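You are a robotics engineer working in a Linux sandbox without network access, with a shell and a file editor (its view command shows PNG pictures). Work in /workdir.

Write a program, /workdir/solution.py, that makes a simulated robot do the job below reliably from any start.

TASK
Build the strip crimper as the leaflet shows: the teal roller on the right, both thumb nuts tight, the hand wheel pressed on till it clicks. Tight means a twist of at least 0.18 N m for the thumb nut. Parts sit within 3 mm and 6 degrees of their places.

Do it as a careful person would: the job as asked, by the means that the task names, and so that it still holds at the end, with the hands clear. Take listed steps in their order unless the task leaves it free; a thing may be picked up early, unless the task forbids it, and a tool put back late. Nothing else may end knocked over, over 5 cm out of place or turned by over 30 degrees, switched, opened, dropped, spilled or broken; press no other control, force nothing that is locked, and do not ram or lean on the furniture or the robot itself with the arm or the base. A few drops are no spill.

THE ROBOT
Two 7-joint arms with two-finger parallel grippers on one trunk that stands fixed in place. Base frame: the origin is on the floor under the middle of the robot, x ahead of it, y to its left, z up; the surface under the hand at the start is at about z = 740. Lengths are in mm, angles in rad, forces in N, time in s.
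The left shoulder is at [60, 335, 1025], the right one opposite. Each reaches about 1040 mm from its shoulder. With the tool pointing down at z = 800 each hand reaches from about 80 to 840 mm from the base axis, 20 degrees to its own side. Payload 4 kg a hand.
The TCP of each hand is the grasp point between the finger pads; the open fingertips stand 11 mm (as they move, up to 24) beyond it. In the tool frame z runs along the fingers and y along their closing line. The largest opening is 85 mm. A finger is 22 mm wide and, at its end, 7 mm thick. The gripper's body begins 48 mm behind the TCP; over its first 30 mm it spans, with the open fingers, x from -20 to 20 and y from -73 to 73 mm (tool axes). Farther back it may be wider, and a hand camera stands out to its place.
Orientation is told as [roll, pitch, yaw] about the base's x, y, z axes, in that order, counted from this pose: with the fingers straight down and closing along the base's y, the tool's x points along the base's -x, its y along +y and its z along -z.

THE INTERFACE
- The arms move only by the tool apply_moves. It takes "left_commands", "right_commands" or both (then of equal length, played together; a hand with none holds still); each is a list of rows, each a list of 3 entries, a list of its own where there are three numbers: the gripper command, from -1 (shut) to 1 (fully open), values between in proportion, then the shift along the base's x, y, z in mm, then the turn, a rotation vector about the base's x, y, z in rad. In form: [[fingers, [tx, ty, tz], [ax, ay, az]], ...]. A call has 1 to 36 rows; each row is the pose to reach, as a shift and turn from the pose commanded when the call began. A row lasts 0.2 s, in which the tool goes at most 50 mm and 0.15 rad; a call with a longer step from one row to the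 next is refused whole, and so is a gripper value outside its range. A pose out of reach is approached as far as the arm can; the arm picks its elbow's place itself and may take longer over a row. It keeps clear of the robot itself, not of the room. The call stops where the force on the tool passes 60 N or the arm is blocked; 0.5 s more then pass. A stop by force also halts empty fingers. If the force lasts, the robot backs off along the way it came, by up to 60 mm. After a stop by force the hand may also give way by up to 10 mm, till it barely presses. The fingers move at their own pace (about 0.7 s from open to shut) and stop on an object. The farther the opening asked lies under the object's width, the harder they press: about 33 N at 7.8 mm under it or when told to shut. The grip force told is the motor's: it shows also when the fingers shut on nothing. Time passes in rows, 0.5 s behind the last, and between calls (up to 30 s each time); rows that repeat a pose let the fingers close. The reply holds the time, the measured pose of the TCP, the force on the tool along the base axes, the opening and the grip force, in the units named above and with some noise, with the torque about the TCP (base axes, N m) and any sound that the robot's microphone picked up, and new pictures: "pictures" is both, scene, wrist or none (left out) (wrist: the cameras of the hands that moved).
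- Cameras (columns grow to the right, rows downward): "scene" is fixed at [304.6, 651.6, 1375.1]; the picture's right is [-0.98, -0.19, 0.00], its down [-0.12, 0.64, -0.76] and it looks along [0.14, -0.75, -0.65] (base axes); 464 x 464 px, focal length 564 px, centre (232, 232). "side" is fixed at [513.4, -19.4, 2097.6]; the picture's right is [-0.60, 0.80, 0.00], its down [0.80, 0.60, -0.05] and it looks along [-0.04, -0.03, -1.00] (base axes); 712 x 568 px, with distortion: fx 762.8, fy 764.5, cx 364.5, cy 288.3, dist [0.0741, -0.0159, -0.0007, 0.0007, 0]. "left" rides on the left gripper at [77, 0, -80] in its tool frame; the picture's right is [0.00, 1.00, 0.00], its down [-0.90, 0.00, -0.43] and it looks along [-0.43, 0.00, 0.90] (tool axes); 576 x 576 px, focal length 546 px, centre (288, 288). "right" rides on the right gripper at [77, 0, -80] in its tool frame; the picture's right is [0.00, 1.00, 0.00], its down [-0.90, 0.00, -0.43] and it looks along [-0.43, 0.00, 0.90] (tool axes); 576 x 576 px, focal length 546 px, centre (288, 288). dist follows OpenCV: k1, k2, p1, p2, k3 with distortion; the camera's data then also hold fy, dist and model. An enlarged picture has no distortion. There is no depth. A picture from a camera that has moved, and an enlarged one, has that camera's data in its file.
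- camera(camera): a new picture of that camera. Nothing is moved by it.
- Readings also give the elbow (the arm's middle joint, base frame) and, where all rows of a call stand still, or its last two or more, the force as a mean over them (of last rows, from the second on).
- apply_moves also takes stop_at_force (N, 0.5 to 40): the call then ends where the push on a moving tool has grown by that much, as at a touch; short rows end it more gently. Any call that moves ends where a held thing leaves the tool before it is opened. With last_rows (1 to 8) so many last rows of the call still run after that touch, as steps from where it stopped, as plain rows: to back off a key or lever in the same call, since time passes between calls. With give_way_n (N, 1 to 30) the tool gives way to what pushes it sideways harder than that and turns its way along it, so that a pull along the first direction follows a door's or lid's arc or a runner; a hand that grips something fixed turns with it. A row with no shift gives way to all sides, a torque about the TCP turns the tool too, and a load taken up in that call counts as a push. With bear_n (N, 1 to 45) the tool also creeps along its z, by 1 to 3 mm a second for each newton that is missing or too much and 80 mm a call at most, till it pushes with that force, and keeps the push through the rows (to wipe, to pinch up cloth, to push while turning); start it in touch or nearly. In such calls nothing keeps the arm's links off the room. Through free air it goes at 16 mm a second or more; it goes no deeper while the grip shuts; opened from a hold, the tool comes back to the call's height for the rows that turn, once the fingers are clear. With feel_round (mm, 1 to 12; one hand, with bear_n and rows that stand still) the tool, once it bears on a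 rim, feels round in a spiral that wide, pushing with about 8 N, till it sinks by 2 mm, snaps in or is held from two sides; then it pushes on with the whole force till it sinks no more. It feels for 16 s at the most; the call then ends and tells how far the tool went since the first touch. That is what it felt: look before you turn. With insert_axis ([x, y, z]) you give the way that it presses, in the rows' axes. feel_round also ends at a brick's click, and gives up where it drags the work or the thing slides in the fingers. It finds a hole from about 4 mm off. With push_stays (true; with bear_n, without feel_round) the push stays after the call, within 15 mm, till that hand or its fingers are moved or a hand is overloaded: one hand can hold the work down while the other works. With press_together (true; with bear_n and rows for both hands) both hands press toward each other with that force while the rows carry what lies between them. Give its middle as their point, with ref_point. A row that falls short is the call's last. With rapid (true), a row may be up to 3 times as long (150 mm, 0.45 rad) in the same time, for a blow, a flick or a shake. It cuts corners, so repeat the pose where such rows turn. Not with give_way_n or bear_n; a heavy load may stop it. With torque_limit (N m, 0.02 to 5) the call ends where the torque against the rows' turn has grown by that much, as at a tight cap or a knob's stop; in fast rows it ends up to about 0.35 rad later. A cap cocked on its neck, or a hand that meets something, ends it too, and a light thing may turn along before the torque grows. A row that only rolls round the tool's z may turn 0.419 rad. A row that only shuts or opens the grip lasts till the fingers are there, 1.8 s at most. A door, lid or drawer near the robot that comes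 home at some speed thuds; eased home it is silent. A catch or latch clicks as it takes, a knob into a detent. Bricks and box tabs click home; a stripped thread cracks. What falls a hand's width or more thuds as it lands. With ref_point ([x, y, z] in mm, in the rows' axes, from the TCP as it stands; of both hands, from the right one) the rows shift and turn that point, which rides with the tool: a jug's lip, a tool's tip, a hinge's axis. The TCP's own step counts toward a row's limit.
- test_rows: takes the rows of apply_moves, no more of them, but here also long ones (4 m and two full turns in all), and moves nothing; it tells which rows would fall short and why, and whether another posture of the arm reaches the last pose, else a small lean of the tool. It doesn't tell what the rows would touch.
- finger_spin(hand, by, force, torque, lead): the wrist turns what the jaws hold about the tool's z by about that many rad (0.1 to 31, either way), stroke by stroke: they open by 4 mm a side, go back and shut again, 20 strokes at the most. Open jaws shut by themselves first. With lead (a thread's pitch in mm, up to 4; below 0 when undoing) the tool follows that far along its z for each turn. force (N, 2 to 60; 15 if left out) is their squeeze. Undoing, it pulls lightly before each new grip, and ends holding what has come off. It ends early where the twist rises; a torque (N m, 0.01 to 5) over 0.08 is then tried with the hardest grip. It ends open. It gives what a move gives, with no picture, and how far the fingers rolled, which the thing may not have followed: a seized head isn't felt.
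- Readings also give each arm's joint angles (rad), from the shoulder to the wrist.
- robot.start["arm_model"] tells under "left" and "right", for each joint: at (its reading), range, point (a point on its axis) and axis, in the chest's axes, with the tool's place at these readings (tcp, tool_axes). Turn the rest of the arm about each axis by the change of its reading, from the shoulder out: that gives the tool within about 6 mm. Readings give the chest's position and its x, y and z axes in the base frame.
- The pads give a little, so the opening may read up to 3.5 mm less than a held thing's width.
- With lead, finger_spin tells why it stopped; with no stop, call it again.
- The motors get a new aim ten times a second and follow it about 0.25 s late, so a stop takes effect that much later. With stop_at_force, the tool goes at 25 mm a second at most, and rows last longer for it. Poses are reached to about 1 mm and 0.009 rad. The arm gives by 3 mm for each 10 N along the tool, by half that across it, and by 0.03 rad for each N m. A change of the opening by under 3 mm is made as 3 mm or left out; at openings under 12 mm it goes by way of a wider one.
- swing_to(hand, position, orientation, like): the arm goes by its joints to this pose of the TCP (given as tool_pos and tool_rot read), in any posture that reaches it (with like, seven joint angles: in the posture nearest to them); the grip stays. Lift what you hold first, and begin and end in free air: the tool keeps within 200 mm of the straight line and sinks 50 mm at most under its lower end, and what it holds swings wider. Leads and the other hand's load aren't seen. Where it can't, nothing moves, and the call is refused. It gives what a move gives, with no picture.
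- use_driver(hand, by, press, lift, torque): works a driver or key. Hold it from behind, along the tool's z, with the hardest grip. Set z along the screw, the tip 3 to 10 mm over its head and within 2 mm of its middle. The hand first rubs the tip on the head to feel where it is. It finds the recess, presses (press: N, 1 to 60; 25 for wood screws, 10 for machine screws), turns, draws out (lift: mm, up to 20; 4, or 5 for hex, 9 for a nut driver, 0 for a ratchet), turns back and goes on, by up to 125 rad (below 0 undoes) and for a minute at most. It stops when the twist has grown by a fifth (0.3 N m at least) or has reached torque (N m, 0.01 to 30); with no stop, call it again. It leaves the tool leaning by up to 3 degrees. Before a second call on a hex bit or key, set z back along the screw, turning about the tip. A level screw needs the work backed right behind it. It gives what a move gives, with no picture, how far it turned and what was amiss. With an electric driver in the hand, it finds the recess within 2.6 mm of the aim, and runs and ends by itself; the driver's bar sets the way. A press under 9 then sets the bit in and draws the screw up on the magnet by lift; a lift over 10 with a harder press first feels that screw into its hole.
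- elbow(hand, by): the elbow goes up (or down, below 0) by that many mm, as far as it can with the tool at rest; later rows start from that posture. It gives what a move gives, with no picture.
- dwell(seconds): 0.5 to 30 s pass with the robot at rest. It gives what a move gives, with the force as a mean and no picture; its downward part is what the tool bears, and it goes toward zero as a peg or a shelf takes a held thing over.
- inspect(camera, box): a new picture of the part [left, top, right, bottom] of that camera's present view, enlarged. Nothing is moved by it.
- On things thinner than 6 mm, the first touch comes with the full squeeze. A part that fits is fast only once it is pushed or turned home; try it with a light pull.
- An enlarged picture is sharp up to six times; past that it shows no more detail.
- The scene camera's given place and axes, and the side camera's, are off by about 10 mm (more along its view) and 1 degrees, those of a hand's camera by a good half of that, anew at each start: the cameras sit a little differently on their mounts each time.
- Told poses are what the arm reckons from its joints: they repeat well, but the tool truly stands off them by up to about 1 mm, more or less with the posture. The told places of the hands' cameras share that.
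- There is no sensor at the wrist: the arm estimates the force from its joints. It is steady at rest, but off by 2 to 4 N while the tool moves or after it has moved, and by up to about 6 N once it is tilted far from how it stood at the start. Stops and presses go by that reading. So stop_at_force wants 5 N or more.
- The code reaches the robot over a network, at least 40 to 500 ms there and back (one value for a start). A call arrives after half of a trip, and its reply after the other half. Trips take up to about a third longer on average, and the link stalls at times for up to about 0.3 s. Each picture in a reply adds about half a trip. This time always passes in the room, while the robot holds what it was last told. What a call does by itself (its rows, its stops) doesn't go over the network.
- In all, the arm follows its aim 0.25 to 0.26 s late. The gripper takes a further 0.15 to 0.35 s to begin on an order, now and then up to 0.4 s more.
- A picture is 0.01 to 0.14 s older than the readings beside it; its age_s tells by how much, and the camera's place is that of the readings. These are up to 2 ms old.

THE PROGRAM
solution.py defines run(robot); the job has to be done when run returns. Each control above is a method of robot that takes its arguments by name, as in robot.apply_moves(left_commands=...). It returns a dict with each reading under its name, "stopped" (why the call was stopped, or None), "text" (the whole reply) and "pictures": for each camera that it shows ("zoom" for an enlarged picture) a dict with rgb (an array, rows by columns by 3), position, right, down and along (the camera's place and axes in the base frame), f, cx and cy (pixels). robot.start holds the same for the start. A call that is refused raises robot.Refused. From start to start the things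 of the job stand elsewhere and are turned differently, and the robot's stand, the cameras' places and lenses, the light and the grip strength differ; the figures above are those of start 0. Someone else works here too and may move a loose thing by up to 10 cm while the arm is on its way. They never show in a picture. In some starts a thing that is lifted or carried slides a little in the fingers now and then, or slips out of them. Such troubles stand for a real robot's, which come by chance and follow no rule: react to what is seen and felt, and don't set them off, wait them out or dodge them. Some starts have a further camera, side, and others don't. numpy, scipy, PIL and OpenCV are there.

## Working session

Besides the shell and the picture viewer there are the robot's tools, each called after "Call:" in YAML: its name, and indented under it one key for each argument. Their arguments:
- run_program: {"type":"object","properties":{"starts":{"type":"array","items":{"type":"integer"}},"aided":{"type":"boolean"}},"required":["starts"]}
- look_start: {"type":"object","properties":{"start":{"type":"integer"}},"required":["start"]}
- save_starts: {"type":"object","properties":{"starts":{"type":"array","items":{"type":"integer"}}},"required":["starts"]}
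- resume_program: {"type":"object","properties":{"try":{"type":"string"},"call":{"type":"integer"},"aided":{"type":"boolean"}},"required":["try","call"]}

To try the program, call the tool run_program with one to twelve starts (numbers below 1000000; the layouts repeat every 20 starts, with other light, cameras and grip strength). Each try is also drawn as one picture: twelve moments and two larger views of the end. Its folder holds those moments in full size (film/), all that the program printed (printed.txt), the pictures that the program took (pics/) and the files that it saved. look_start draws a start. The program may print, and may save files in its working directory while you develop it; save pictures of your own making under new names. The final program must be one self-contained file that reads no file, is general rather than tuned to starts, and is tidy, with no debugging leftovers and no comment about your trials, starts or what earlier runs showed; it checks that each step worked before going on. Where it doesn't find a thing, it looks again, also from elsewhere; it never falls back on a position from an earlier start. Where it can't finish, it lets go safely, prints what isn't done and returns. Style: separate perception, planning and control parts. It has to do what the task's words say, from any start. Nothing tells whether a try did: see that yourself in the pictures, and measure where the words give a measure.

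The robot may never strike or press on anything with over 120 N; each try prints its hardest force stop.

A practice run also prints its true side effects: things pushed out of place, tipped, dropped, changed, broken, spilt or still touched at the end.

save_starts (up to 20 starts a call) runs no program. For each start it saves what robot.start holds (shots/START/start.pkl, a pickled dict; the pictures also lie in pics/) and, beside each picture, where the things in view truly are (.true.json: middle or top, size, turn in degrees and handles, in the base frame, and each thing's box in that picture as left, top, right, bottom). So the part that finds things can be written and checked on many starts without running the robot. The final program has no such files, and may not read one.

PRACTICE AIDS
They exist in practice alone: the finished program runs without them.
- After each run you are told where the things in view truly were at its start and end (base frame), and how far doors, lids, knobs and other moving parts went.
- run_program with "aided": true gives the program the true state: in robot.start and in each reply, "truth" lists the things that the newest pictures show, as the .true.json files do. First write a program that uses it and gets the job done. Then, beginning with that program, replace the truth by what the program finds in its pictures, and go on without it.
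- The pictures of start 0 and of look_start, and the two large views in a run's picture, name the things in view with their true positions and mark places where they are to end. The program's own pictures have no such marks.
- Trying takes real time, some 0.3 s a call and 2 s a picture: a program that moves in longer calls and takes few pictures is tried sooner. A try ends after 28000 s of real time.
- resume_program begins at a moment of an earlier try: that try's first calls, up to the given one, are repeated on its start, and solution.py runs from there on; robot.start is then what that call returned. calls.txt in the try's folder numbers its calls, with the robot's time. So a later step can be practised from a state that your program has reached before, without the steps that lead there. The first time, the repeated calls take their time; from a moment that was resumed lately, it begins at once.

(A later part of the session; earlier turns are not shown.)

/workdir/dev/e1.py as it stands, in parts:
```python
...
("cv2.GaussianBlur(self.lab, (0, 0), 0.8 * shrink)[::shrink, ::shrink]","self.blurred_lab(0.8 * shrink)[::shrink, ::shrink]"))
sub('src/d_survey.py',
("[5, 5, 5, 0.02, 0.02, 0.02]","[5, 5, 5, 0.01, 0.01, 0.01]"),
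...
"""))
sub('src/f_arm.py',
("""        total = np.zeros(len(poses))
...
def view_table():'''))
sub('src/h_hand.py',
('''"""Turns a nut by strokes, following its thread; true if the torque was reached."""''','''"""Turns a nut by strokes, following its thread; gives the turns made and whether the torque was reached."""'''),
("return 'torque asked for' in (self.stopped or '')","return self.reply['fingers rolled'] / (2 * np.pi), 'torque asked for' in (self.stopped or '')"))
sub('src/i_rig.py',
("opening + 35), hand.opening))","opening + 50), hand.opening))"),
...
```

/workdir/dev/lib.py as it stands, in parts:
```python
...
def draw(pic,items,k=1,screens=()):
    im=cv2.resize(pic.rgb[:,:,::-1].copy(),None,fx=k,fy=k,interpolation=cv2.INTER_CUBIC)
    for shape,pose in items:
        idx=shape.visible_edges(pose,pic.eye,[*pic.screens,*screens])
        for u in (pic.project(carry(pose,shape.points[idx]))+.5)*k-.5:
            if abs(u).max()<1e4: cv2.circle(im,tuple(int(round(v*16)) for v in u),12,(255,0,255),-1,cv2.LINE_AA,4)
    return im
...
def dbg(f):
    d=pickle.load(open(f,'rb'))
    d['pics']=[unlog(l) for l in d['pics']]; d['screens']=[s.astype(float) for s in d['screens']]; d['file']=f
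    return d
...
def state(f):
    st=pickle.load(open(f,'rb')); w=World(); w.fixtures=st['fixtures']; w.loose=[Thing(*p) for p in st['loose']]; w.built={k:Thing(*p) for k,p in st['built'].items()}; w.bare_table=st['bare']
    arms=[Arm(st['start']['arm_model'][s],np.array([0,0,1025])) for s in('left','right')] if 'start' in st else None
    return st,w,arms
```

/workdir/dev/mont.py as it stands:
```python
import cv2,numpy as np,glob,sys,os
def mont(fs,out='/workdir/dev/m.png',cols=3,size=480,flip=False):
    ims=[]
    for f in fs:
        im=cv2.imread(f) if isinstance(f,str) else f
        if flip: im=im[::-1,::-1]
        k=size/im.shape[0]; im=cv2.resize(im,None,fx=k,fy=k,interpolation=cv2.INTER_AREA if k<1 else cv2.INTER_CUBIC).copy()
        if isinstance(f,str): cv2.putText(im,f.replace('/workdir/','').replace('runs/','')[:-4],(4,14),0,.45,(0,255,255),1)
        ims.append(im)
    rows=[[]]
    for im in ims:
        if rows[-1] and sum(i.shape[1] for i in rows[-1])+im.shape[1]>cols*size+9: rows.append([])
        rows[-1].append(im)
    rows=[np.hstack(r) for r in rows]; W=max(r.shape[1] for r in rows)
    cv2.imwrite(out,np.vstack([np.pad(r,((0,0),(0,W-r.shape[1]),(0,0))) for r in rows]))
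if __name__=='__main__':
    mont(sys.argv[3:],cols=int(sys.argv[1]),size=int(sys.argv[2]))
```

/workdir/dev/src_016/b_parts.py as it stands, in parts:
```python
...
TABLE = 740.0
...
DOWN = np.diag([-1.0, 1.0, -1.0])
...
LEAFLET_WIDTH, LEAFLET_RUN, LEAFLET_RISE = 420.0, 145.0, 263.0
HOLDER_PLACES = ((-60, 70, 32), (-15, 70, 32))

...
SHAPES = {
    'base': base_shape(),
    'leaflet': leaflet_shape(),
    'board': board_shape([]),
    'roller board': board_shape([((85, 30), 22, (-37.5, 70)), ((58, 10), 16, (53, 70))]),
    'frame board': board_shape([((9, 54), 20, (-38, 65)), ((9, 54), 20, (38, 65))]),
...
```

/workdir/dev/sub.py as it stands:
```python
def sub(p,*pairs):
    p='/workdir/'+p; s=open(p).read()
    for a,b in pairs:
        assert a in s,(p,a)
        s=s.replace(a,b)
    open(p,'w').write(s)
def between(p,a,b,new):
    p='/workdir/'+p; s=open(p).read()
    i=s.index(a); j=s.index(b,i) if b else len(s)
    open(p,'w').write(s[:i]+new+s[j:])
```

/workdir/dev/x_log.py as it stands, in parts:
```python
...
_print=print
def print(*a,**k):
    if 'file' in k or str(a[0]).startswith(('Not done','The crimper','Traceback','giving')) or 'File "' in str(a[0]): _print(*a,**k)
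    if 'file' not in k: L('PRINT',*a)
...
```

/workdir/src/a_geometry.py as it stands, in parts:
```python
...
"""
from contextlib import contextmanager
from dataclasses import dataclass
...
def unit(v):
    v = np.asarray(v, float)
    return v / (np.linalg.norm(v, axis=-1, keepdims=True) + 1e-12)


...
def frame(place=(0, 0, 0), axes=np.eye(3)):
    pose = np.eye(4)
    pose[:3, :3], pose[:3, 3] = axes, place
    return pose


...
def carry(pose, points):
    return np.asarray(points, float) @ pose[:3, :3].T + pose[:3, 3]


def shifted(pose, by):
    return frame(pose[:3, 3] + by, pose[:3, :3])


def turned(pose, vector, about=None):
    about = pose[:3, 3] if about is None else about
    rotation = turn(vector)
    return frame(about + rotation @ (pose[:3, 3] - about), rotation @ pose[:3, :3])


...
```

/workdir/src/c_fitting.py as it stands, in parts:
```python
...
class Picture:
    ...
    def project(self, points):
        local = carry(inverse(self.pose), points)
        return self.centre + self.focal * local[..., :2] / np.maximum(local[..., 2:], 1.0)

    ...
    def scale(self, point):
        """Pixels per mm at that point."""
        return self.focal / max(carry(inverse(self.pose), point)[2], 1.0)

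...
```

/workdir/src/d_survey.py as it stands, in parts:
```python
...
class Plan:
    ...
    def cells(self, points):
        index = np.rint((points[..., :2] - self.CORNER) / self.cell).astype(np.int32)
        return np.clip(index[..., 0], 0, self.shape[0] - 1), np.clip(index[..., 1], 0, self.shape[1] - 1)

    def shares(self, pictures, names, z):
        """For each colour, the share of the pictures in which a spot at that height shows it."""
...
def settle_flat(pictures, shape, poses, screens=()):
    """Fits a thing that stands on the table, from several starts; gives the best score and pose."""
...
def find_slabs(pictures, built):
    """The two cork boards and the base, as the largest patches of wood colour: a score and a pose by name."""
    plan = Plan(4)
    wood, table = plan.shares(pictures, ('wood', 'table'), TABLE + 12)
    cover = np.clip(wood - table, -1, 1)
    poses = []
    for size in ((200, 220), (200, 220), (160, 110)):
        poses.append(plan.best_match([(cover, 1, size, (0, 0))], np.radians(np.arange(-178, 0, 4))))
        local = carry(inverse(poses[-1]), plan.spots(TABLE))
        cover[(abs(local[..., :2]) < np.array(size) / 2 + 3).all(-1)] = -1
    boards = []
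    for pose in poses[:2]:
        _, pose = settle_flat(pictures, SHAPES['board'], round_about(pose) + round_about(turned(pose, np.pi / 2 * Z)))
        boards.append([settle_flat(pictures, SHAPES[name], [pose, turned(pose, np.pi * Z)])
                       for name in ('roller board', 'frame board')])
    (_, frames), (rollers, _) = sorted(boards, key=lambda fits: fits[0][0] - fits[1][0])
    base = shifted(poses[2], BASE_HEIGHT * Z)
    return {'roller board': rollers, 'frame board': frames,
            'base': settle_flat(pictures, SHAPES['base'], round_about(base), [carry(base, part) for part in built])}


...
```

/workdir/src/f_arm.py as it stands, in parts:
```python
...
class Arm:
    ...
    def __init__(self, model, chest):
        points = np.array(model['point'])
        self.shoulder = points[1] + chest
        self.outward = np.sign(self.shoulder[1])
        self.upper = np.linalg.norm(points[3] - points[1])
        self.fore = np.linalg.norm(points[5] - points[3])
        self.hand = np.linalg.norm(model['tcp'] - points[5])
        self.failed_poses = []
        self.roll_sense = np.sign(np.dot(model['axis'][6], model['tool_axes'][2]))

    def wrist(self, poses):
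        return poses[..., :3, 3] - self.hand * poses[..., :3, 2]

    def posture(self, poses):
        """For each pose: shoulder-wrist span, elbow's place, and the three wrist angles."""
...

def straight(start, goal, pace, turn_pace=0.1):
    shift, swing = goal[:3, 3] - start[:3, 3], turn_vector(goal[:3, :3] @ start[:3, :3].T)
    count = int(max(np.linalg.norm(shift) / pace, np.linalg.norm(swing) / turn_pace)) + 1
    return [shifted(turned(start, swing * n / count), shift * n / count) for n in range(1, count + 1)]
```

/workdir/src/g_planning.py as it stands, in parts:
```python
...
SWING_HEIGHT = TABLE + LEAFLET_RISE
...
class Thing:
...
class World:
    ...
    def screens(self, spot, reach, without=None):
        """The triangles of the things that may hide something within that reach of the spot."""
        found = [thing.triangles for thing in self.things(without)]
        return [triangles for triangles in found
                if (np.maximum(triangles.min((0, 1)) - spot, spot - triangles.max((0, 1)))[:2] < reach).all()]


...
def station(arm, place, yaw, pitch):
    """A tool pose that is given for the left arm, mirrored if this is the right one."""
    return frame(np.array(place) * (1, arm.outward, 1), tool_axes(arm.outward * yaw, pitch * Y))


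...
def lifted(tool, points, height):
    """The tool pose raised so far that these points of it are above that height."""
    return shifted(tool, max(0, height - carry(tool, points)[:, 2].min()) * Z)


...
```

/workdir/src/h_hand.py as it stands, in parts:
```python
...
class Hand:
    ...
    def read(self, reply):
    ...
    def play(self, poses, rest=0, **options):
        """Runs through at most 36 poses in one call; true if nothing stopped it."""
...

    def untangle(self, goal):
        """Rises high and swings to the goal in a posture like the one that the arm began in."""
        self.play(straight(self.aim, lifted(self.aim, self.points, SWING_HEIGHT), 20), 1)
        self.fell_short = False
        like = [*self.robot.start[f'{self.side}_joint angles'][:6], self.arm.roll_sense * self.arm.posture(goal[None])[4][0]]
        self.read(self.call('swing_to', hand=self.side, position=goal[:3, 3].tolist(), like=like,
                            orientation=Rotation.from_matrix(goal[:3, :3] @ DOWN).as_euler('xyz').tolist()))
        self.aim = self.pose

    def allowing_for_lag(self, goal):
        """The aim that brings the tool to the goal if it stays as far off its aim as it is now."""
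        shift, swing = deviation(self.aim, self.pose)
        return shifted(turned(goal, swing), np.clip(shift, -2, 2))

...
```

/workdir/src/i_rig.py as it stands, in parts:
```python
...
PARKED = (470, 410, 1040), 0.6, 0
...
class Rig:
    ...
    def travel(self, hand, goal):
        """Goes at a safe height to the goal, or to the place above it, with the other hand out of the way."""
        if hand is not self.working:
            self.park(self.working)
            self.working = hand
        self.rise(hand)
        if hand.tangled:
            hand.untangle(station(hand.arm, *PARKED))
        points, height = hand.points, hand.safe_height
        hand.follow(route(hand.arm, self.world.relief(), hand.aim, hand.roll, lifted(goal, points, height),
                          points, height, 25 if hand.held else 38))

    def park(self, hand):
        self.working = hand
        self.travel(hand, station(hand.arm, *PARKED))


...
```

```bash
cd /workdir; cat > dev/e2.py <<'EOF'
from sub import *
sub('src/f_arm.py',
('''        points = np.array(model['point'])
''','''        self.model, self.chest, points = model, chest, np.array(model['point'])
'''),
('''    def wrist(self, poses):''','''    def tool_pose(self, joints):
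        model = self.model
        pose = frame(model['tcp'], np.transpose(model['tool_axes']))
        for index in reversed(range(7)):
            pose = turned(pose, (joints[index] - model['at'][index]) * unit(model['axis'][index]), model['point'][index])
        return shifted(pose, self.chest)

    def wrist(self, poses):'''),
('''def straight(start''','''def unwinding(joints):
    """Joint angles that lead from any posture to a plain one, by way of an upright upper arm and a straight wrist."""
    joints = np.clip(joints, -2.9, 2.9)
    upright = [joints[0], 0, joints[0], 1.8, joints[4], 0, joints[6]]
    return [*np.linspace(joints, upright, 5)[1:], *np.linspace(upright, (0, 0.35, 0, 1.45, 0, 1.35, 0), 5)[1:]]


def straight(start'''))
between('src/h_hand.py','    def untangle(','    def allowing_for_lag(','''    def untangle(self):
        """Rises high and swings the arm, joint by joint, back into a plain posture."""
        self.play(straight(self.aim, lifted(self.aim, self.points, SWING_HEIGHT), 20), 1)
        for joints in unwinding(self.joints):
            goal = self.arm.tool_pose(joints)
            with suppress(Setback):
                self.read(self.call('swing_to', hand=self.side, position=goal[:3, 3].tolist(), like=joints.tolist(),
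                                    orientation=Rotation.from_matrix(goal[:3, :3] @ DOWN).as_euler('xyz').tolist()))
        self.aim, self.fell_short = self.pose, False

''')
sub('src/a_geometry.py',('import contextmanager','import contextmanager, suppress'))
sub('src/i_rig.py',('hand.untangle(station(hand.arm, *PARKED))','hand.untangle()'))
EOF
cd dev; python e2.py; cat > t30.py <<'EOF'
from lib import *
for f,i in (('016_start33/state_714',0),('016_start33/state_685',0),('016_start33/state_645',0),('016_start35/state_475',1),('016_start35/state_36',1),('016_start35/state_10',1)):
    st,w,arms=state(f'/workdir/runs/{f}.pkl'); s=('left','right')[i]; r=st['hands'][i]['reply']; q=r[s+'_joint angles']
    print(f,r[s+'_tool_pos'],arms[i].tool_pose(q)[:3,3].round(),[arms[i].tool_pose(j)[:3,3].round().astype(int).tolist() for j in unwinding(q)])
EOF
python t30.py; cd ..; cat > dev/x_r.py <<'EOF'
RESUME='/workdir/runs/016_start35/state_475.pkl'
def resumed(job):
    h=job.rig.working
    c=h.call
    def call(n,**k):
        try: r=c(n,**k)
        except Setback as e: _print(e); raise
        _print(n,np.round(k.get('like',0),2),r[h.side+'_joint angles'],r[h.side+'_tool_pos'],r['stopped'],r['t']); return r
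    h.call=call
    job.rig.park(h); _print(h.tangled)
EOF
python dev/build.py dev/x_log.py dev/x_r.py
```

```text
016_start33/state_714 [452.3, -60.3, 895.8] [452. -60. 896.] [[531, -107, 933], [640, -55, 1009], [714, 103, 1148], [671, 329, 1304], [680, 230, 1264], [644, 190, 1174], [580, 229, 1084], [508, 329, 1039]]
016_start33/state_685 [485.4, -29.2, 875.2] [485. -29. 875.] [[584, 21, 939], [660, 99, 1043], [694, 204, 1173], [672, 329, 1304], [698, 226, 1343], [664, 134, 1258], [588, 166, 1116], [508, 329, 1039]]
016_start33/state_645 [456.8, -62.9, 900.3] [457. -63. 900.] [[538, -37, 1027], [605, 38, 1148], [654, 160, 1247], [679, 317, 1304], [680, 195, 1318], [646, 137, 1214], [583, 192, 1093], [508, 329, 1039]]
016_start35/state_475 [510.4, -39.3, 876.6] [510. -39. 877.] [[625, -132, 920], [687, -178, 1008], [711, -241, 1141], [670, -306, 1304], [647, -369, 1329], [623, -386, 1257], [582, -378, 1121], [508, -329, 1039]]
016_start35/state_36 [392.2, -52.5, 1089.9] [ 392.  -53. 1090.] [[512, -82, 1059], [608, -118, 1079], [675, -200, 1165], [670, -306, 1304], [644, -340, 1302], [621, -345, 1227], [580, -346, 1107], [508, -329, 1039]]
016_start35/state_10 [379.8, -380.0, 1060.0] [ 379. -380. 1060.] [[481, -375, 1079], [571, -364, 1131], [640, -344, 1209], [679, -316, 1304], [664, -314, 1240], [633, -318, 1155], [579, -325, 1077], [508, -329, 1039]]
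```

Call:
resume_program:
  try: "016_start35"
  call: 475

```text
start 35: the program ran to its end; ended at 868 s after 12 calls; force stops 0; side effects: crimper spacer1 is still touched; picture: runs/021_start35/film.png
truly, at the start (base frame, mm): crimper base middle [471.0, -55.0, 775.0], turned -128.0 degrees; axle pin middle [523.0, 254.0, 772.0], turned -78.0 degrees; thick washer middle [542.0, 162.0, 758.0], turned -78.0 degrees; spacer middle [404.0, -482.0, 753.0], turned -16.0 degrees; slotted strip guide middle [387.0, 216.0, 767.0], turned -78.0 degrees; axle pin middle [532.0, 210.0, 772.0], turned -78.0 degrees; thick washer middle [549.0, 125.0, 758.0], turned -78.0 degrees; spacer middle [445.0, -315.0, 761.0], turned -90.0 degrees; slotted strip guide middle [359.0, 294.0, 746.0], turned -20.0 degrees; short fluted roller middle [436.0, 230.0, 759.0], turned 5.0 degrees; necked fluted roller middle [469.0, 86.0, 771.0], turned -153.0 degrees; top plate middle [515.0, -330.0, 762.0], turned -90.0 degrees; thumb nut middle [320.0, -247.0, 746.0], turned -56.0 degrees; thumb nut middle [294.0, -307.0, 746.0], turned 155.0 degrees; hand wheel middle [305.0, -384.0, 751.0], turned -50.0 degrees; board of rollers middle [466.0, 181.0, 751.0], turned -78.0 degrees
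truly, at the end (base frame, mm): crimper base middle [471.0, -55.0, 775.0], turned -128.0 degrees; spacer middle [404.0, -482.0, 753.0], turned -16.0 degrees; slotted strip guide middle [499.0, -77.0, 768.0], turned -128.0 degrees; axle pin middle [481.0, -42.0, 773.0], turned -103.0 degrees; spacer middle [472.0, -410.0, 1018.0], turned 55.0 degrees; slotted strip guide middle [442.0, -33.0, 768.0], turned 52.0 degrees; short fluted roller middle [482.0, -42.0, 779.0], turned -103.0 degrees; necked fluted roller middle [460.0, -69.0, 791.0], turned 116.0 degrees; top plate middle [515.0, -330.0, 762.0], turned -90.0 degrees; thumb nut middle [320.0, -247.0, 746.0], turned -56.0 degrees; board of frame parts middle [450.0, -330.0, 750.0], turned -90.0 degrees; board of rollers middle [466.0, 182.0, 751.0], turned -78.0 degrees
apply_moves 0 [3.061, -1.117, 1.588, 1.395, 1.126, 1.621, -2.784] [510.5, -41.1, 930.2] None 841.2
swing_to [ 2.9  -0.84  1.92  1.5   1.13  1.22 -2.78] [2.901, -0.838, 1.918, 1.496, 1.122, 1.215, -2.782] [622.0, -126.7, 960.9] None 843.2
swing_to [ 2.9  -0.56  2.24  1.6   1.13  0.81 -2.78] [2.882, -0.572, 2.204, 1.599, 1.155, 0.831, -2.801] [683.6, -170.5, 1036.2] None 845.1
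swing_to [ 2.9  -0.28  2.57  1.7   1.13  0.41 -2.78] [2.836, -0.291, 2.478, 1.7, 1.182, 0.44, -2.826] [707.3, -235.7, 1155.2] None 847.1
swing_to [ 2.9   0.    2.9   1.8   1.13  0.   -2.78] [2.681, 0.005, 2.681, 1.808, 1.047, -0.003, -2.705] [670.6, -305.2, 1302.2] None 849.2
swing_to [ 2.17  0.09  2.17  1.71  0.84  0.34 -2.09] [2.046, 0.115, 2.08, 1.714, 0.738, 0.312, -2.004] [646.1, -366.7, 1325.2] None 852.0
swing_to [ 1.45  0.18  1.45  1.62  0.56  0.68 -1.39] [1.445, 0.175, 1.442, 1.625, 0.569, 0.679, -1.4] [622.6, -381.7, 1252.2] None 854.6
swing_to [ 0.73  0.26  0.73  1.54  0.28  1.01 -0.7 ] [0.712, 0.258, 0.709, 1.541, 0.288, 1.011, -0.703] [581.1, -374.7, 1118.6] None 857.5
swing_to [0.   0.35 0.   1.45 0.   1.35 0.  ] [0.003, 0.349, 0.005, 1.452, -0.003, 1.349, 0.005] [507.2, -328.2, 1039.3] None 860.5
apply_moves 0 [-0.175, 0.328, -0.147, 1.485, 0.049, 1.335, 0.915] [496.1, -358.9, 1039.8] None 863.1
apply_moves 0 [-0.382, 0.314, -0.319, 1.52, 0.096, 1.323, 1.955] [482.4, -391.3, 1039.8] None 865.4
apply_moves 0 [-0.515, 0.309, -0.429, 1.539, 0.126, 1.319, 2.611] [471.3, -410.1, 1040.0] None 867.4
False
```

```bash
cd /workdir/dev; cat > t31.py <<'EOF'
from lib import *
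ims=[]
for run in ('016_start21','016_start35','016_start28'):
    f=sorted(glob.glob(f'/workdir/runs/{run}/s0*.pkl'))[2]; d=dbg(f); P=d['pics']; F=d['fixtures']
    for p in P: p.screens.append(Thing('leaflet',F['leaflet']).triangles)
    for n in ('frame board','roller board'):
        print(run,n,[round(settle_flat(P,SHAPES[n],[q])[0],2) for q in (F[n],turned(F[n],np.pi*Z))],round(settle_flat(P,SHAPES['board'],[F[n]])[0],2))
    p=min(P,key=lambda p:np.linalg.norm(p.project(F['frame board'][:3,3])-288))
    ims.append(draw(p,[(SHAPES['frame board'],F['frame board']),(SHAPES['frame board'],turned(F['frame board'],np.pi*Z))]))
cv2.imwrite('m.png',np.hstack(ims))
EOF
python t31.py
```

```text
016_start21 frame board [0.57, 0.5] 0.81
016_start21 roller board [0.72, 0.58] 0.9
016_start35 frame board [0.6, 0.57] 0.87
016_start35 roller board [0.72, 0.55] 0.83
016_start28 frame board [0.64, 0.54] 0.87
016_start28 roller board [0.73, 0.6] 0.91
```

View /workdir/dev/m.png

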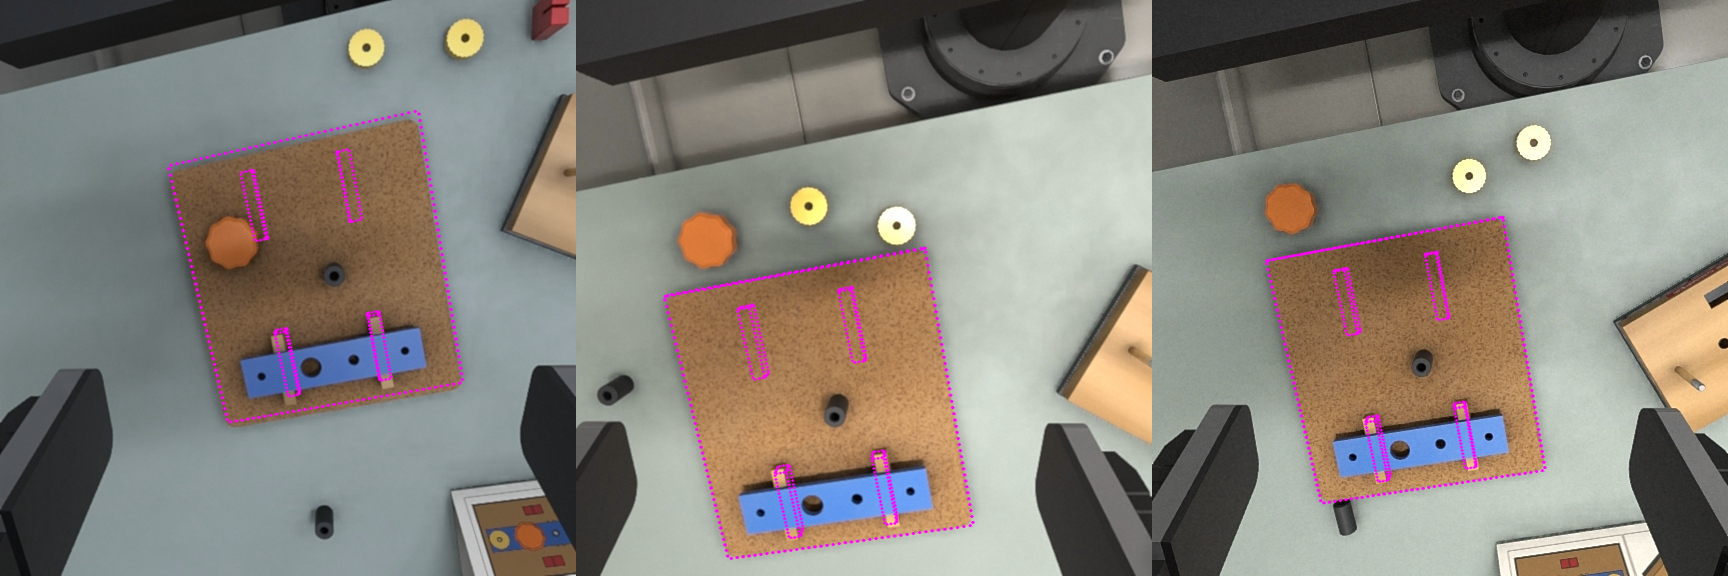

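```bash
cd /workdir; cat > dev/e2.py <<'EOF'
from sub import *
sub('src/d_survey.py',
("wood, table = plan.shares(pictures, ('wood', 'table'), TABLE + 12)","wood, table, blue = plan.shares(pictures, ('wood', 'table', 'blue'), TABLE + 14)"),
('''        boards.append([settle_flat(pictures, SHAPES[name], [pose, turned(pose, np.pi * Z)])
                       for name in ('roller board', 'frame board')])
''','''        ways = [pose, turned(pose, np.pi * Z)]
        under_plate = [way for way in ways if blue[plan.cells(carry(way, PLATE_PLACE))] > 0.3]
        boards.append([settle_flat(pictures, SHAPES['roller board'], ways),
                       settle_flat(pictures, SHAPES['frame board'], under_plate or ways)])
'''))
sub('src/b_parts.py',('HOLDER_PLACES = ((-60, 70, 32), (-15, 70, 32))','HOLDER_PLACES, PLATE_PLACE = ((-60, 70, 32), (-15, 70, 32)), (0, 65, 22)'))
EOF
cd dev; python e2.py; cd ..; ls runs | tr '\n' ' '; for r in runs/01[2-6]_*; do grep -h "PRINT\|DROPPED" $r/log.txt 2>/dev/null| grep -v "test drop" | cut -c1-130 | head -12 | sed "s|^|${r#runs/} |"; done | head -150
```

```text
002_start0 003_start0 004_start0 005_start0 006_start0 007_start0 008_start0 008_start6 009_start0 009_start1 009_start10 009_start13 009_start15 009_start18 009_start19 009_start2 009_start3 009_start4 009_start5 009_start7 010_start1 010_start2 011_start0 011_start3 011_start4 011_start6 011_start7 011_start8 012_start3 013_start3 014_start3 015_start20 015_start21 015_start22 015_start24 015_start25 015_start26 015_start27 015_start28 015_start29 015_start30 015_start31 015_start33 016_start21 016_start23 016_start26 016_start28 016_start32 016_start33 016_start34 016_start35 018_start21 019_start35 020_start35 021_start35 012_start3 [586 1417s] PRINT hand wheel: the right arm fell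 short
012_start3 [589 1424s] PRINT hand wheel: the right arm fell short
012_start3 [590 1426s] PRINT Traceback (most recent call last):
015_start20 [386 966s] PRINT right spacer: the spacer is no longer where it was
015_start20 [595 1845s] PRINT The crimper is built.
015_start21 [319 693s] PRINT left spacer: the spacer is no longer where it was
015_start21 [393 835s] PRINT left spacer: the spacer is no longer where it was
015_start21 [472 986s] PRINT left spacer: the spacer is no longer where it was
015_start21 [553 1139s] PRINT left spacer: the spacer is no longer where it was
015_start21 [628 1274s] PRINT left spacer: the spacer is no longer where it was
015_start21 [708 1421s] PRINT left spacer: the spacer is no longer where it was
015_start21 [793 1579s] PRINT left spacer: the base is no longer where it was
015_start21 [805 1602s] PRINT left spacer: the right arm was stopped: stopped in row 6 (right hand): the held thing left the tool; the command
015_start21 [887 1757s] PRINT left spacer: no spacer was found
015_start21 [887 1757s] PRINT  in build
015_start22 [124 286s] PRINT left axle pin: the left arm was stopped: stopped in row 10 (left hand): the held thing left the tool; the command
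015_start22 [345 803s] PRINT near strip guide: the left arm was stopped: stopped in row 6 (left hand): the held thing left the tool; the comma
015_start22 [572 1653s] PRINT right thumb nut: the right thumb nut is not screwed tight
015_start22 [620 1816s] PRINT The crimper is built.
015_start24 [417 1040s] PRINT left thumb nut: the left thumb nut is not screwed tight
015_start24 [444 1129s] PRINT right thumb nut: the left arm was stopped: stopped in row 5 (left hand): the held thing left the tool; the comma
015_start24 [501 1229s] PRINT right thumb nut: the fingers met something beside the nut
015_start24 [553 1318s] PRINT right thumb nut: the fingers met something beside the nut
015_start24 [635 1479s] PRINT right thumb nut: the right arm was stopped: stopped in row 3 (right hand): the held thing left the tool; the com
015_start24 [722 1823s] PRINT hand wheel: the right arm was stopped: stopped in row 11 (right hand): the held thing left the tool; the command
015_start24 [797 1964s] PRINT The crimper is built.
015_start25 [225 506s] PRINT yellow roller: the yellow roller is no longer where it was
015_start25 [500 1319s] PRINT left thumb nut: the left thumb nut is not screwed tight
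015_start25 [611 1772s] PRINT The crimper is built.
015_start27 [135 242s] PRINT right axle pin: the pin is no longer where it was
015_start27 [277 531s] PRINT teal roller: the teal roller is no longer where it was
015_start27 [511 1217s] PRINT right thumb nut: there is no place to set the nut down
015_start27 [513 1221s] PRINT right thumb nut: there is no place to set the nut down
015_start27 [548 1274s] PRINT right thumb nut: there is no place to set the nut down
015_start27 [550 1280s] PRINT right thumb nut: there is no place to set the nut down
015_start27 [675 1704s] PRINT The crimper is built.
015_start29 [435 1167s] PRINT left thumb nut: the left thumb nut is not screwed tight
015_start29 [486 1499s] PRINT right thumb nut: the right thumb nut is not screwed tight
015_start29 [538 1649s] PRINT The crimper is built.
015_start30 [344 863s] PRINT left spacer: the spacer is no longer where it was
015_start30 [502 1418s] PRINT left thumb nut: the left thumb nut is not screwed tight
015_start30 [599 1890s] PRINT The crimper is built.
015_start31 [272 628s] PRINT far strip guide: the left arm was stopped: stopped in row 9 (left hand): the held thing left the tool; the comman
015_start31 [523 1414s] PRINT left thumb nut: the left thumb nut is not screwed tight
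015_start31 [542 1488s] PRINT right thumb nut: the nut is no longer where it was
015_start31 [658 1947s] PRINT The crimper is built.
015_start33 [174 326s] PRINT left washer: there is no place to set the washer down
015_start33 [175 328s] PRINT left washer: there is no place to set the washer down
015_start33 [284 535s] PRINT left washer: there is no place to set the washer down
015_start33 [286 539s] PRINT left washer: there is no place to set the washer down
015_start33 [316 585s] PRINT left washer: there is no place to set the washer down
015_start33 [317 592s] PRINT left washer: there is no place to set the washer down
015_start33 [345 635s] PRINT left washer: there is no place to set the washer down
015_start33 [347 642s] PRINT left washer: there is no place to set the washer down
015_start33 [380 694s] PRINT left washer: there is no place to set the washer down
015_start33 [380 694s] PRINT  in build
016_start21 [155 280s] DROPPED pin at [470. 340. 838.]
016_start21 [478 838s] PRINT left spacer: the spacer is no longer where it was
016_start21 [555 961s] PRINT left spacer: the spacer is no longer where it was
016_start21 [643 1085s] PRINT left spacer: the spacer is no longer where it was
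016_start21 [809 1353s] PRINT right spacer: no spacer was found
016_start21 [871 1447s] PRINT right spacer: no spacer was found
016_start21 [942 1557s] PRINT right spacer: no spacer was found
016_start21 [1030 1686s] PRINT right spacer: no spacer was found
016_start21 [1099 1784s] PRINT right spacer: no spacer was found
016_start21 [1164 1888s] PRINT right spacer: no spacer was found
016_start21 [1232 1984s] PRINT right spacer: no spacer was found
016_start21 [1299 2078s] PRINT right spacer: no spacer was found
016_start23 [320 632s] DROPPED guide at [520. -65. 847.]
016_start23 [402 777s] PRINT near strip guide: the left arm was stopped: stopped in row 4 (left hand): the held thing left the tool; the comma
016_start23 [658 1454s] PRINT right thumb nut: the right arm was stopped: stopped in row 6 (right hand): the held thing left the tool; the com
016_start23 [715 1548s] PRINT right thumb nut: the right arm was stopped: stopped in row 7 (right hand): the held thing left the tool; the com
016_start23 [756 1610s] PRINT right thumb nut: the nut cannot be gripped where it lies
016_start23 [790 1664s] PRINT right thumb nut: the nut cannot be gripped where it lies
016_start23 [825 1716s] PRINT right thumb nut: the nut cannot be gripped where it lies
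016_start23 [859 1766s] PRINT right thumb nut: the nut cannot be gripped where it lies
016_start23 [893 1817s] PRINT right thumb nut: the nut cannot be gripped where it lies
016_start23 [930 1871s] PRINT right thumb nut: the nut cannot be gripped where it lies
016_start23 [964 1923s] PRINT right thumb nut: the nut cannot be gripped where it lies
016_start23 [999 1976s] PRINT right thumb nut: the nut cannot be gripped where it lies
016_start26 [174 356s] DROPPED pin at [525. 138. 853.]
016_start26 [248 502s] DROPPED washer at [509. -76. 833.]
016_start26 [478 984s] PRINT right spacer: the spacer is no longer where it was
016_start26 [558 1134s] DROPPED plate at [ 515. -431.  802.]
016_start26 [611 1228s] PRINT top plate: the right arm was stopped: stopped in row 6 (right hand): the held thing left the tool; the commanded
016_start26 [690 1373s] PRINT left thumb nut: the right arm was stopped: stopped in row 7 (right hand): the held thing left the tool; the comm
016_start26 [771 1715s] PRINT right thumb nut: the nut cannot be gripped where it lies
016_start26 [811 1781s] PRINT right thumb nut: the nut cannot be gripped where it lies
016_start26 [846 1836s] PRINT right thumb nut: the nut cannot be gripped where it lies
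016_start26 [884 1896s] PRINT right thumb nut: the nut cannot be gripped where it lies
016_start26 [919 1952s] PRINT right thumb nut: the nut cannot be gripped where it lies
016_start26 [955 2010s] PRINT right thumb nut: the nut cannot be gripped where it lies
016_start28 [176 285s] DROPPED pin at [512. 111. 852.]
016_start28 [231 361s] PRINT right axle pin: no pin was found
016_start28 [284 441s] PRINT right axle pin: no pin was found
016_start28 [340 524s] PRINT right axle pin: no pin was found
016_start28 [413 630s] PRINT right axle pin: no pin was found
016_start28 [468 712s] PRINT right axle pin: no pin was found
016_start28 [544 823s] PRINT right axle pin: no pin was found
016_start28 [597 900s] PRINT right axle pin: no pin was found
016_start28 [654 981s] PRINT right axle pin: no pin was found
016_start28 [729 1090s] PRINT right axle pin: no pin was found
016_start28 [791 1183s] PRINT right axle pin: no pin was found
016_start28 [865 1291s] PRINT right axle pin: no pin was found
016_start32 [227 427s] DROPPED washer at [493.  41. 833.]
016_start32 [267 490s] PRINT right washer: no washer was found
016_start32 [302 544s] PRINT right washer: no washer was found
016_start32 [350 627s] PRINT right washer: no washer was found
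016_start32 [394 696s] PRINT right washer: no washer was found
016_start32 [438 767s] PRINT right washer: no washer was found
016_start32 [477 826s] PRINT right washer: no washer was found
016_start32 [511 876s] PRINT right washer: no washer was found
016_start32 [557 950s] PRINT right washer: no washer was found
016_start32 [600 1020s] PRINT right washer: no washer was found
016_start32 [644 1090s] PRINT right washer: no washer was found
016_start32 [683 1150s] PRINT right washer: no washer was found
016_start33 [158 261s] DROPPED pin at [571. 188. 838.]
016_start33 [295 464s] PRINT right axle pin: no pin was found
016_start33 [347 538s] PRINT right axle pin: no pin was found
016_start33 [400 616s] PRINT right axle pin: no pin was found
016_start33 [452 691s] PRINT right axle pin: no pin was found
016_start33 [506 764s] PRINT right axle pin: no pin was found
016_start33 [557 835s] PRINT right axle pin: no pin was found
016_start33 [706 1075s] DROPPED washer at [479. -62. 831.]
016_start33 [712 1084s] PRINT right washer: the left arm fell short
016_start33 [715 1087s] PRINT right washer: the left arm fell short
016_start33 [718 1090s] PRINT right washer: the left arm fell short
016_start33 [721 1093s] PRINT right washer: the left arm fell short
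016_start34 [149 264s] DROPPED pin at [569.  -6. 852.]
016_start34 [233 405s] PRINT right axle pin: the pin cannot be gripped where it lies
016_start34 [292 505s] PRINT right axle pin: no pin was found
016_start34 [353 604s] PRINT right axle pin: the pin cannot be gripped where it lies
016_start34 [432 738s] PRINT right axle pin: no pin was found
016_start34 [488 826s] PRINT right axle pin: no pin was found
016_start34 [551 923s] PRINT right axle pin: the pin is no longer where it was
016_start34 [599 996s] PRINT right axle pin: the pin cannot be gripped where it lies
016_start34 [640 1060s] PRINT right axle pin: the pin cannot be gripped where it lies
016_start34 [684 1128s] PRINT right axle pin: the pin cannot be gripped where it lies
016_start34 [723 1186s] PRINT right axle pin: the pin cannot be gripped where it lies
016_start34 [764 1248s] PRINT right axle pin: the pin is no longer where it was
016_start35 [34 48s] PRINT left axle pin: the right arm fell short
016_start35 [37 52s] PRINT left axle pin: the right arm fell short
016_start35 [424 762s] PRINT left spacer: the right arm fell short
016_start35 [426 765s] PRINT left spacer: the right arm fell short
016_start35 [474 838s] PRINT left spacer: the right arm fell short
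016_start35 [476 841s] PRINT left spacer: the right arm fell short
016_start35 [478 843s] PRINT left spacer: the right arm fell short
016_start35 [488 858s] PRINT left spacer: the right arm fell short
016_start35 [490 860s] PRINT left spacer: the right arm fell short
016_start35 [510 887s] DROPPED spacer at [ 495. -415. 1028.]
```

```bash
cd /workdir/runs; for r in 016_start28 016_start33 016_start34; do grep -A400 DROPPED $r/log.txt | grep "part pin\|sightings pin" | head -14 | cut -c1-170; echo; done; python ../dev/mont.py 2 330 016_start28/d034*.jpg 016_start33/d022*.jpg 016_start33/d072*.jpg 016_start34/d034*.jpg 016_start21/d02[2-4]_part*.jpg  016_start26/d0[23]*_part_pin.jpg 2>&1 | tail -1
```

```text
[210 326s] sightings pin [[493, 4], [427, -24], [587, 164], [529, 154], [484, -633], [338, -631], [568, -633]]
[215 337s] d030 part pin 0.00 [510.7 288.7 771.2] tilt 0.0 ERR [-90.3 124.7  27.2] truetilt 90
[219 343s] d031 part pin 0.00 [510.3 243.7 771.2] tilt 0.0 ERR [-90.7  79.7  27.2] truetilt 90
[223 349s] d032 part pin 0.36 [487.9  12.9 763.3] tilt 82.1 ERR [32.9  6.9 -9.7] truetilt 0
[227 354s] d033 part pin 0.21 [423.5 -32.8 799.8] tilt 44.6 ERR [-31.5 -38.8  26.8] truetilt 0
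[231 361s] d034 part pin 0.32 [599.5 162.8 743.1] tilt 88.4 ERR [-1.5 -1.2 -0.9] truetilt 90
[261 396s] sightings pin [[587, 166], [529, 156], [427, -23], [492, 4], [768, -232], [435, -91], [386, 25]]
[266 407s] d036 part pin 0.18 [510.3 153.2 763.1] tilt 4.0 ERR [-90.7 -10.8  19.1] truetilt 90
[271 417s] d037 part pin 0.00 [435.5 -90.6 763. ] tilt 0.0 ERR [-19.5 -96.6 -10. ] truetilt 0
[275 423s] d038 part pin 0.27 [390.7  17.4 764. ] tilt 44.2 ERR [-64.3  11.4  -9. ] truetilt 0
[280 435s] d039 part pin 0.00 [461.8  80.6 763. ] tilt 0.0 ERR [  6.8  74.6 -10. ] truetilt 0
[284 441s] d040 part pin 0.18 [441.5  44.3 784. ] tilt 5.6 ERR [-13.5  38.3  11. ] truetilt 0
[313 474s] sightings pin [[592, 168], [530, 160], [427, -23], [493, 4], [426, 66], [1015, 240], [433, -89]]
[318 486s] d042 part pin 0.00 [426.   65.8 763. ] tilt 0.0 ERR [-29.   59.8 -10. ] truetilt 0

[195 304s] sightings pin [[709, 305], [446, -38], [516, -52], [606, -302], [507, -424], [417, -425], [436, -117]]
[200 316s] d021 part pin 0.00 [571.9 187.6 771.4] tilt 0.0 ERR [ -1.1 -44.4  -0.6] truetilt 0
[209 331s] d022 part pin 0.15 [706.  317.1 762.3] tilt 4.7 ERR [-16.    8.1  18.3] truetilt 90
[214 339s] d023 part pin 0.05 [452.7 -29.6 762.2] tilt 95.6 ERR [-120.3 -261.6   -9.8] truetilt 0
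[218 345s] d024 part pin 0.14 [504.3 -35.2 762.3] tilt 92.4 ERR [ -68.7 -267.2   -9.7] truetilt 0
[271 421s] sightings pin [[709, 309], [446, -37], [578, -426], [516, -51], [422, -115], [475, -128], [472, 337]]
[276 432s] d034 part pin 0.00 [573.4 232.2 771.6] tilt 0.0 ERR [-148.6  -76.8   27.6] truetilt 90
[281 441s] d035 part pin 0.00 [ 578.4 -426.5  763. ] tilt 0.0 ERR [  93.4 -398.5  -10. ] truetilt 0
[285 448s] d036 part pin 0.17 [418.4 -98.2 755.5] tilt 66.4 ERR [-66.6 -70.2 -17.5] truetilt 0
[289 454s] d037 part pin 0.14 [ 461.9 -107.5  788.2] tilt 43.5 ERR [-23.1 -79.5  15.2] truetilt 0
[295 464s] d038 part pin 0.00 [472.2 336.8 763. ] tilt 0.0 ERR [-249.8   27.8   19. ] truetilt 90
[326 500s] sightings pin [[710, 307], [446, -38], [464, 42], [517, -54], [915, -680], [453, -121], [468, -125]]
[330 509s] d040 part pin 0.31 [437.   26.5 756.3] tilt 64.8 ERR [-48.   54.5 -16.7] truetilt 0
[334 516s] d041 part pin 0.23 [ 463.9 -103.8  795.3] tilt 0.2 ERR [-21.1 -75.8  22.3] truetilt 0

[184 311s] sightings pin [[756, -203], [350, 418], [559, -636], [586, 19], [534, -29], [528, -92], [503, 29]]
[189 322s] d022 part pin 0.00 [624.  227.1 770.6] tilt 0.0 ERR [ -0.  -43.9  -1.4] truetilt 0
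[201 343s] d023 part pin 0.38 [ 761.6 -182.3  781.8] tilt 23.8 ERR [ 177.6 -201.3   13.8] truetilt 90
[265 450s] sightings pin [[588, 28], [349, 510], [844, 582], [534, -28], [538, -108], [604, -16], [601, -98]]
[270 462s] d033 part pin 0.00 [624.7 272.  770.9] tilt 0.0 ERR [ 40.7 253.    2.9] truetilt 90
[274 469s] d034 part pin 0.35 [584.5  24.  769.9] tilt 47.5 ERR [0.5 5.  1.9] truetilt 90
[278 479s] d035 part pin 0.36 [347.7 497.2 746. ] tilt 89.3 ERR [-236.3  478.2  -22. ] truetilt 90
[287 494s] d036 part pin 0.19 [856.7 599.8 753.6] tilt 65.7 ERR [272.7 580.8 -14.4] truetilt 90
[292 505s] d037 part pin 0.10 [529.3 -19.8 761.6] tilt 92.2 ERR [-37.7 -14.8 -11.4] truetilt 0
[327 553s] sightings pin [[535, -27], [587, 24], [857, -212], [445, -634], [605, -15], [537, 56], [525, -86]]
[342 582s] d039 part pin 0.16 [ 448.4 -629.8  779.1] tilt 61.8 ERR [-118.6 -624.8    6.1] truetilt 0
[347 593s] d040 part pin 0.15 [578.8 -19.9 764.5] tilt 84.2 ERR [ 11.8 -14.9  -8.5] truetilt 0
[353 604s] d041 part pin 0.51 [526.7  47.3 758.2] tilt 94.9 ERR [-57.3  28.3  -9.8] truetilt 90
[389 659s] sightings pin [[588, 25], [533, -28], [693, -630], [422, 586], [350, 256], [523, -88], [531, 56]]
```

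View /workdir/dev/m.png

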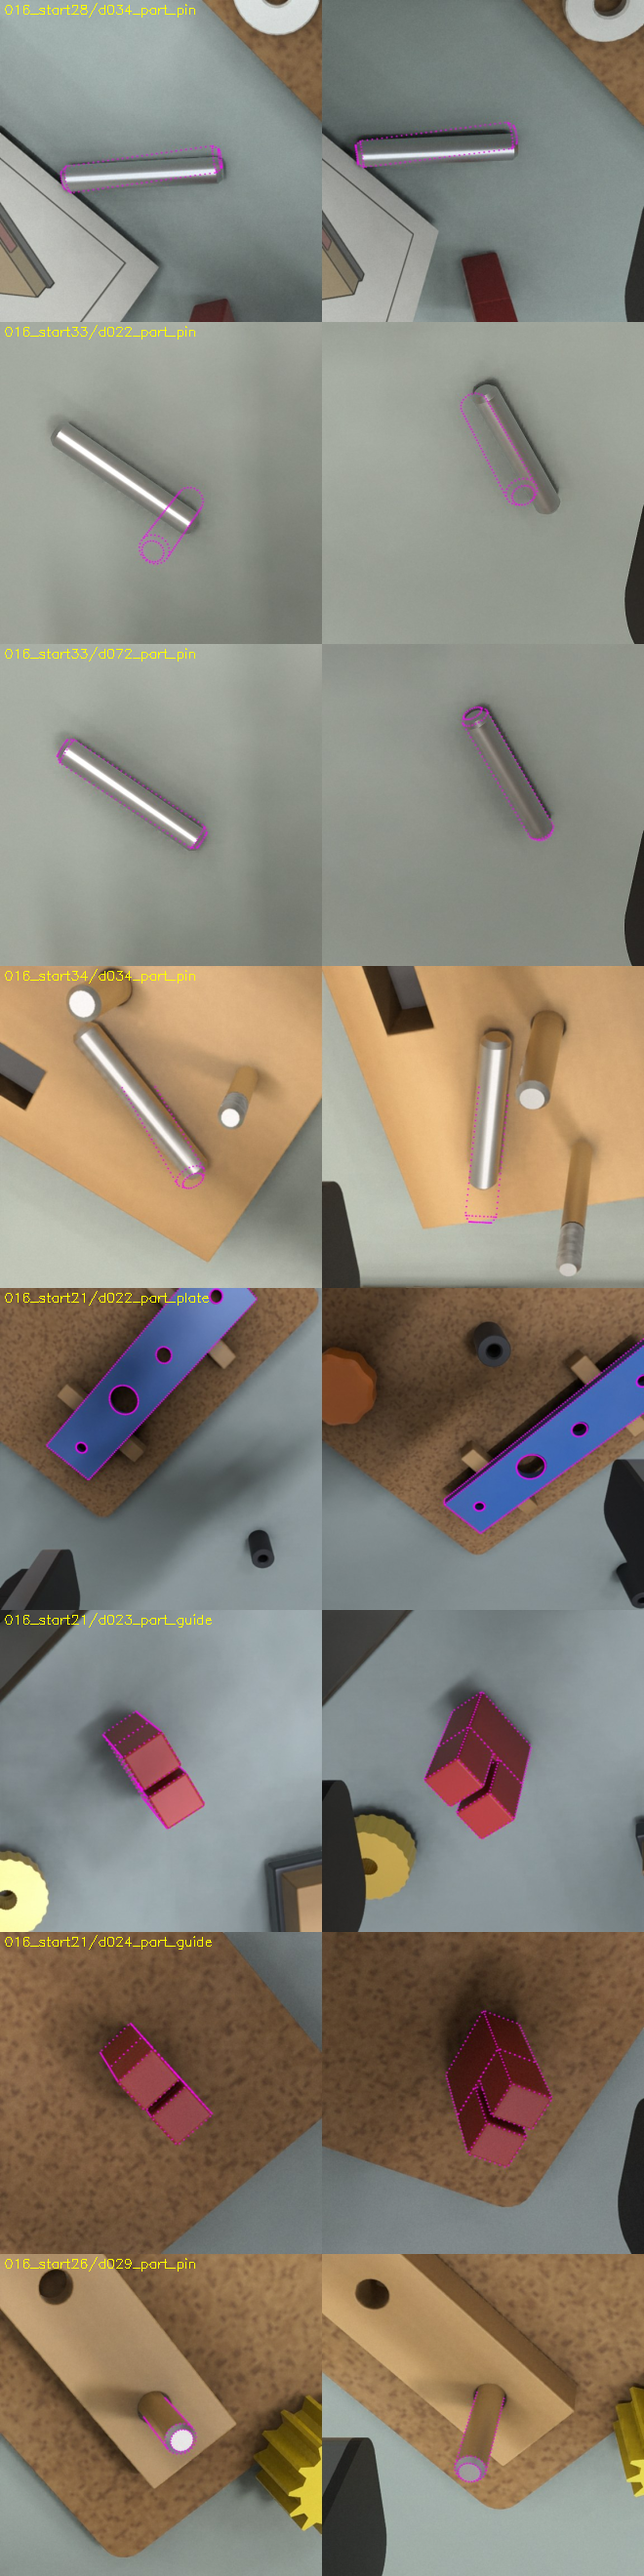

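```bash
cd /workdir/runs; grep -H "part pin.*tilt \(8[5-9]\|9[0-5]\)" 01[5-6]_*/log.txt | awk '{print $1,$3,$6,$7,$8,$9,$10,$11,$12}' | awk '$3>0.33' | head -20; cd ../dev; cat > t32.py <<'EOF'
from lib import *
def standout(p,scale):
    k=2/scale; small=cv2.resize(p.rgb,None,fx=k,fy=k,interpolation=cv2.INTER_AREA) if k<1 else p.rgb
    n=2*int(12*min(scale,2))+1
    lab=lambda im: cv2.cvtColor(im.astype(np.float32)/255,cv2.COLOR_RGB2Lab)
    d=np.linalg.norm((cv2.GaussianBlur(lab(small),(0,0),0.7)-lab(cv2.medianBlur(small,n)))*(1,2,2),axis=2)
    noise=cv2.medianBlur(np.clip(d*10,0,255).astype(np.uint8),n+20)/10
    return np.clip(d/(3+3*noise),0,1)
rows=[]
for f in ('016_start28/d034','016_start33/d022','016_start34/d034','016_start34/d041','016_start28/d032','015_start22/d02[0-9]_part_pin'):
  for g in glob.glob(f'/workdir/runs/{f}*.pkl')[:1]:
    d=dbg(g); r=[]
    for p in d['pics']:
        m=standout(p,p.scale(d['start'])); r+=[cv2.resize(p.rgb[:,:,::-1],(220,220),interpolation=cv2.INTER_AREA),cv2.cvtColor(cv2.resize((m*255).astype(np.uint8),(220,220)),cv2.COLOR_GRAY2BGR)]
    rows.append(np.hstack(r))
cv2.imwrite('m.png',np.vstack(rows))
EOF
python t32.py
```

```text
016_start28/log.txt:[780 d086 0.35 [628.3 182.4 797.8] tilt 38.1 ERR
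016_start33/log.txt:[605 d072 0.48 [722.6 308.9 742.8] tilt 93.3 ERR
016_start34/log.txt:[201 d023 0.38 [ 761.6 -182.3 781.8] tilt 23.8
016_start34/log.txt:[274 d034 0.35 [584.5 24. 769.9] tilt 47.5 ERR
016_start34/log.txt:[278 d035 0.36 [347.7 497.2 746. ] tilt 89.3
016_start34/log.txt:[353 d041 0.51 [526.7 47.3 758.2] tilt 94.9 ERR
016_start34/log.txt:[543 d056 0.47 [348.1 419.1 755.4] tilt 90.8 ERR
016_start34/log.txt:[599 d060 0.51 [585. 19.4 768.3] tilt 90.5 ERR
016_start34/log.txt:[684 d067 0.60 [585. 20. 767.5] tilt 91.4 ERR
016_start34/log.txt:[723 d070 0.82 [585.4 19.2 768.5] tilt 90.2 ERR
016_start34/log.txt:[759 d072 0.48 [347.6 420.5 755.8] tilt 88.1 ERR
016_start34/log.txt:[810 d076 0.46 [586.8 20.7 764.9] tilt 94.8 ERR
```

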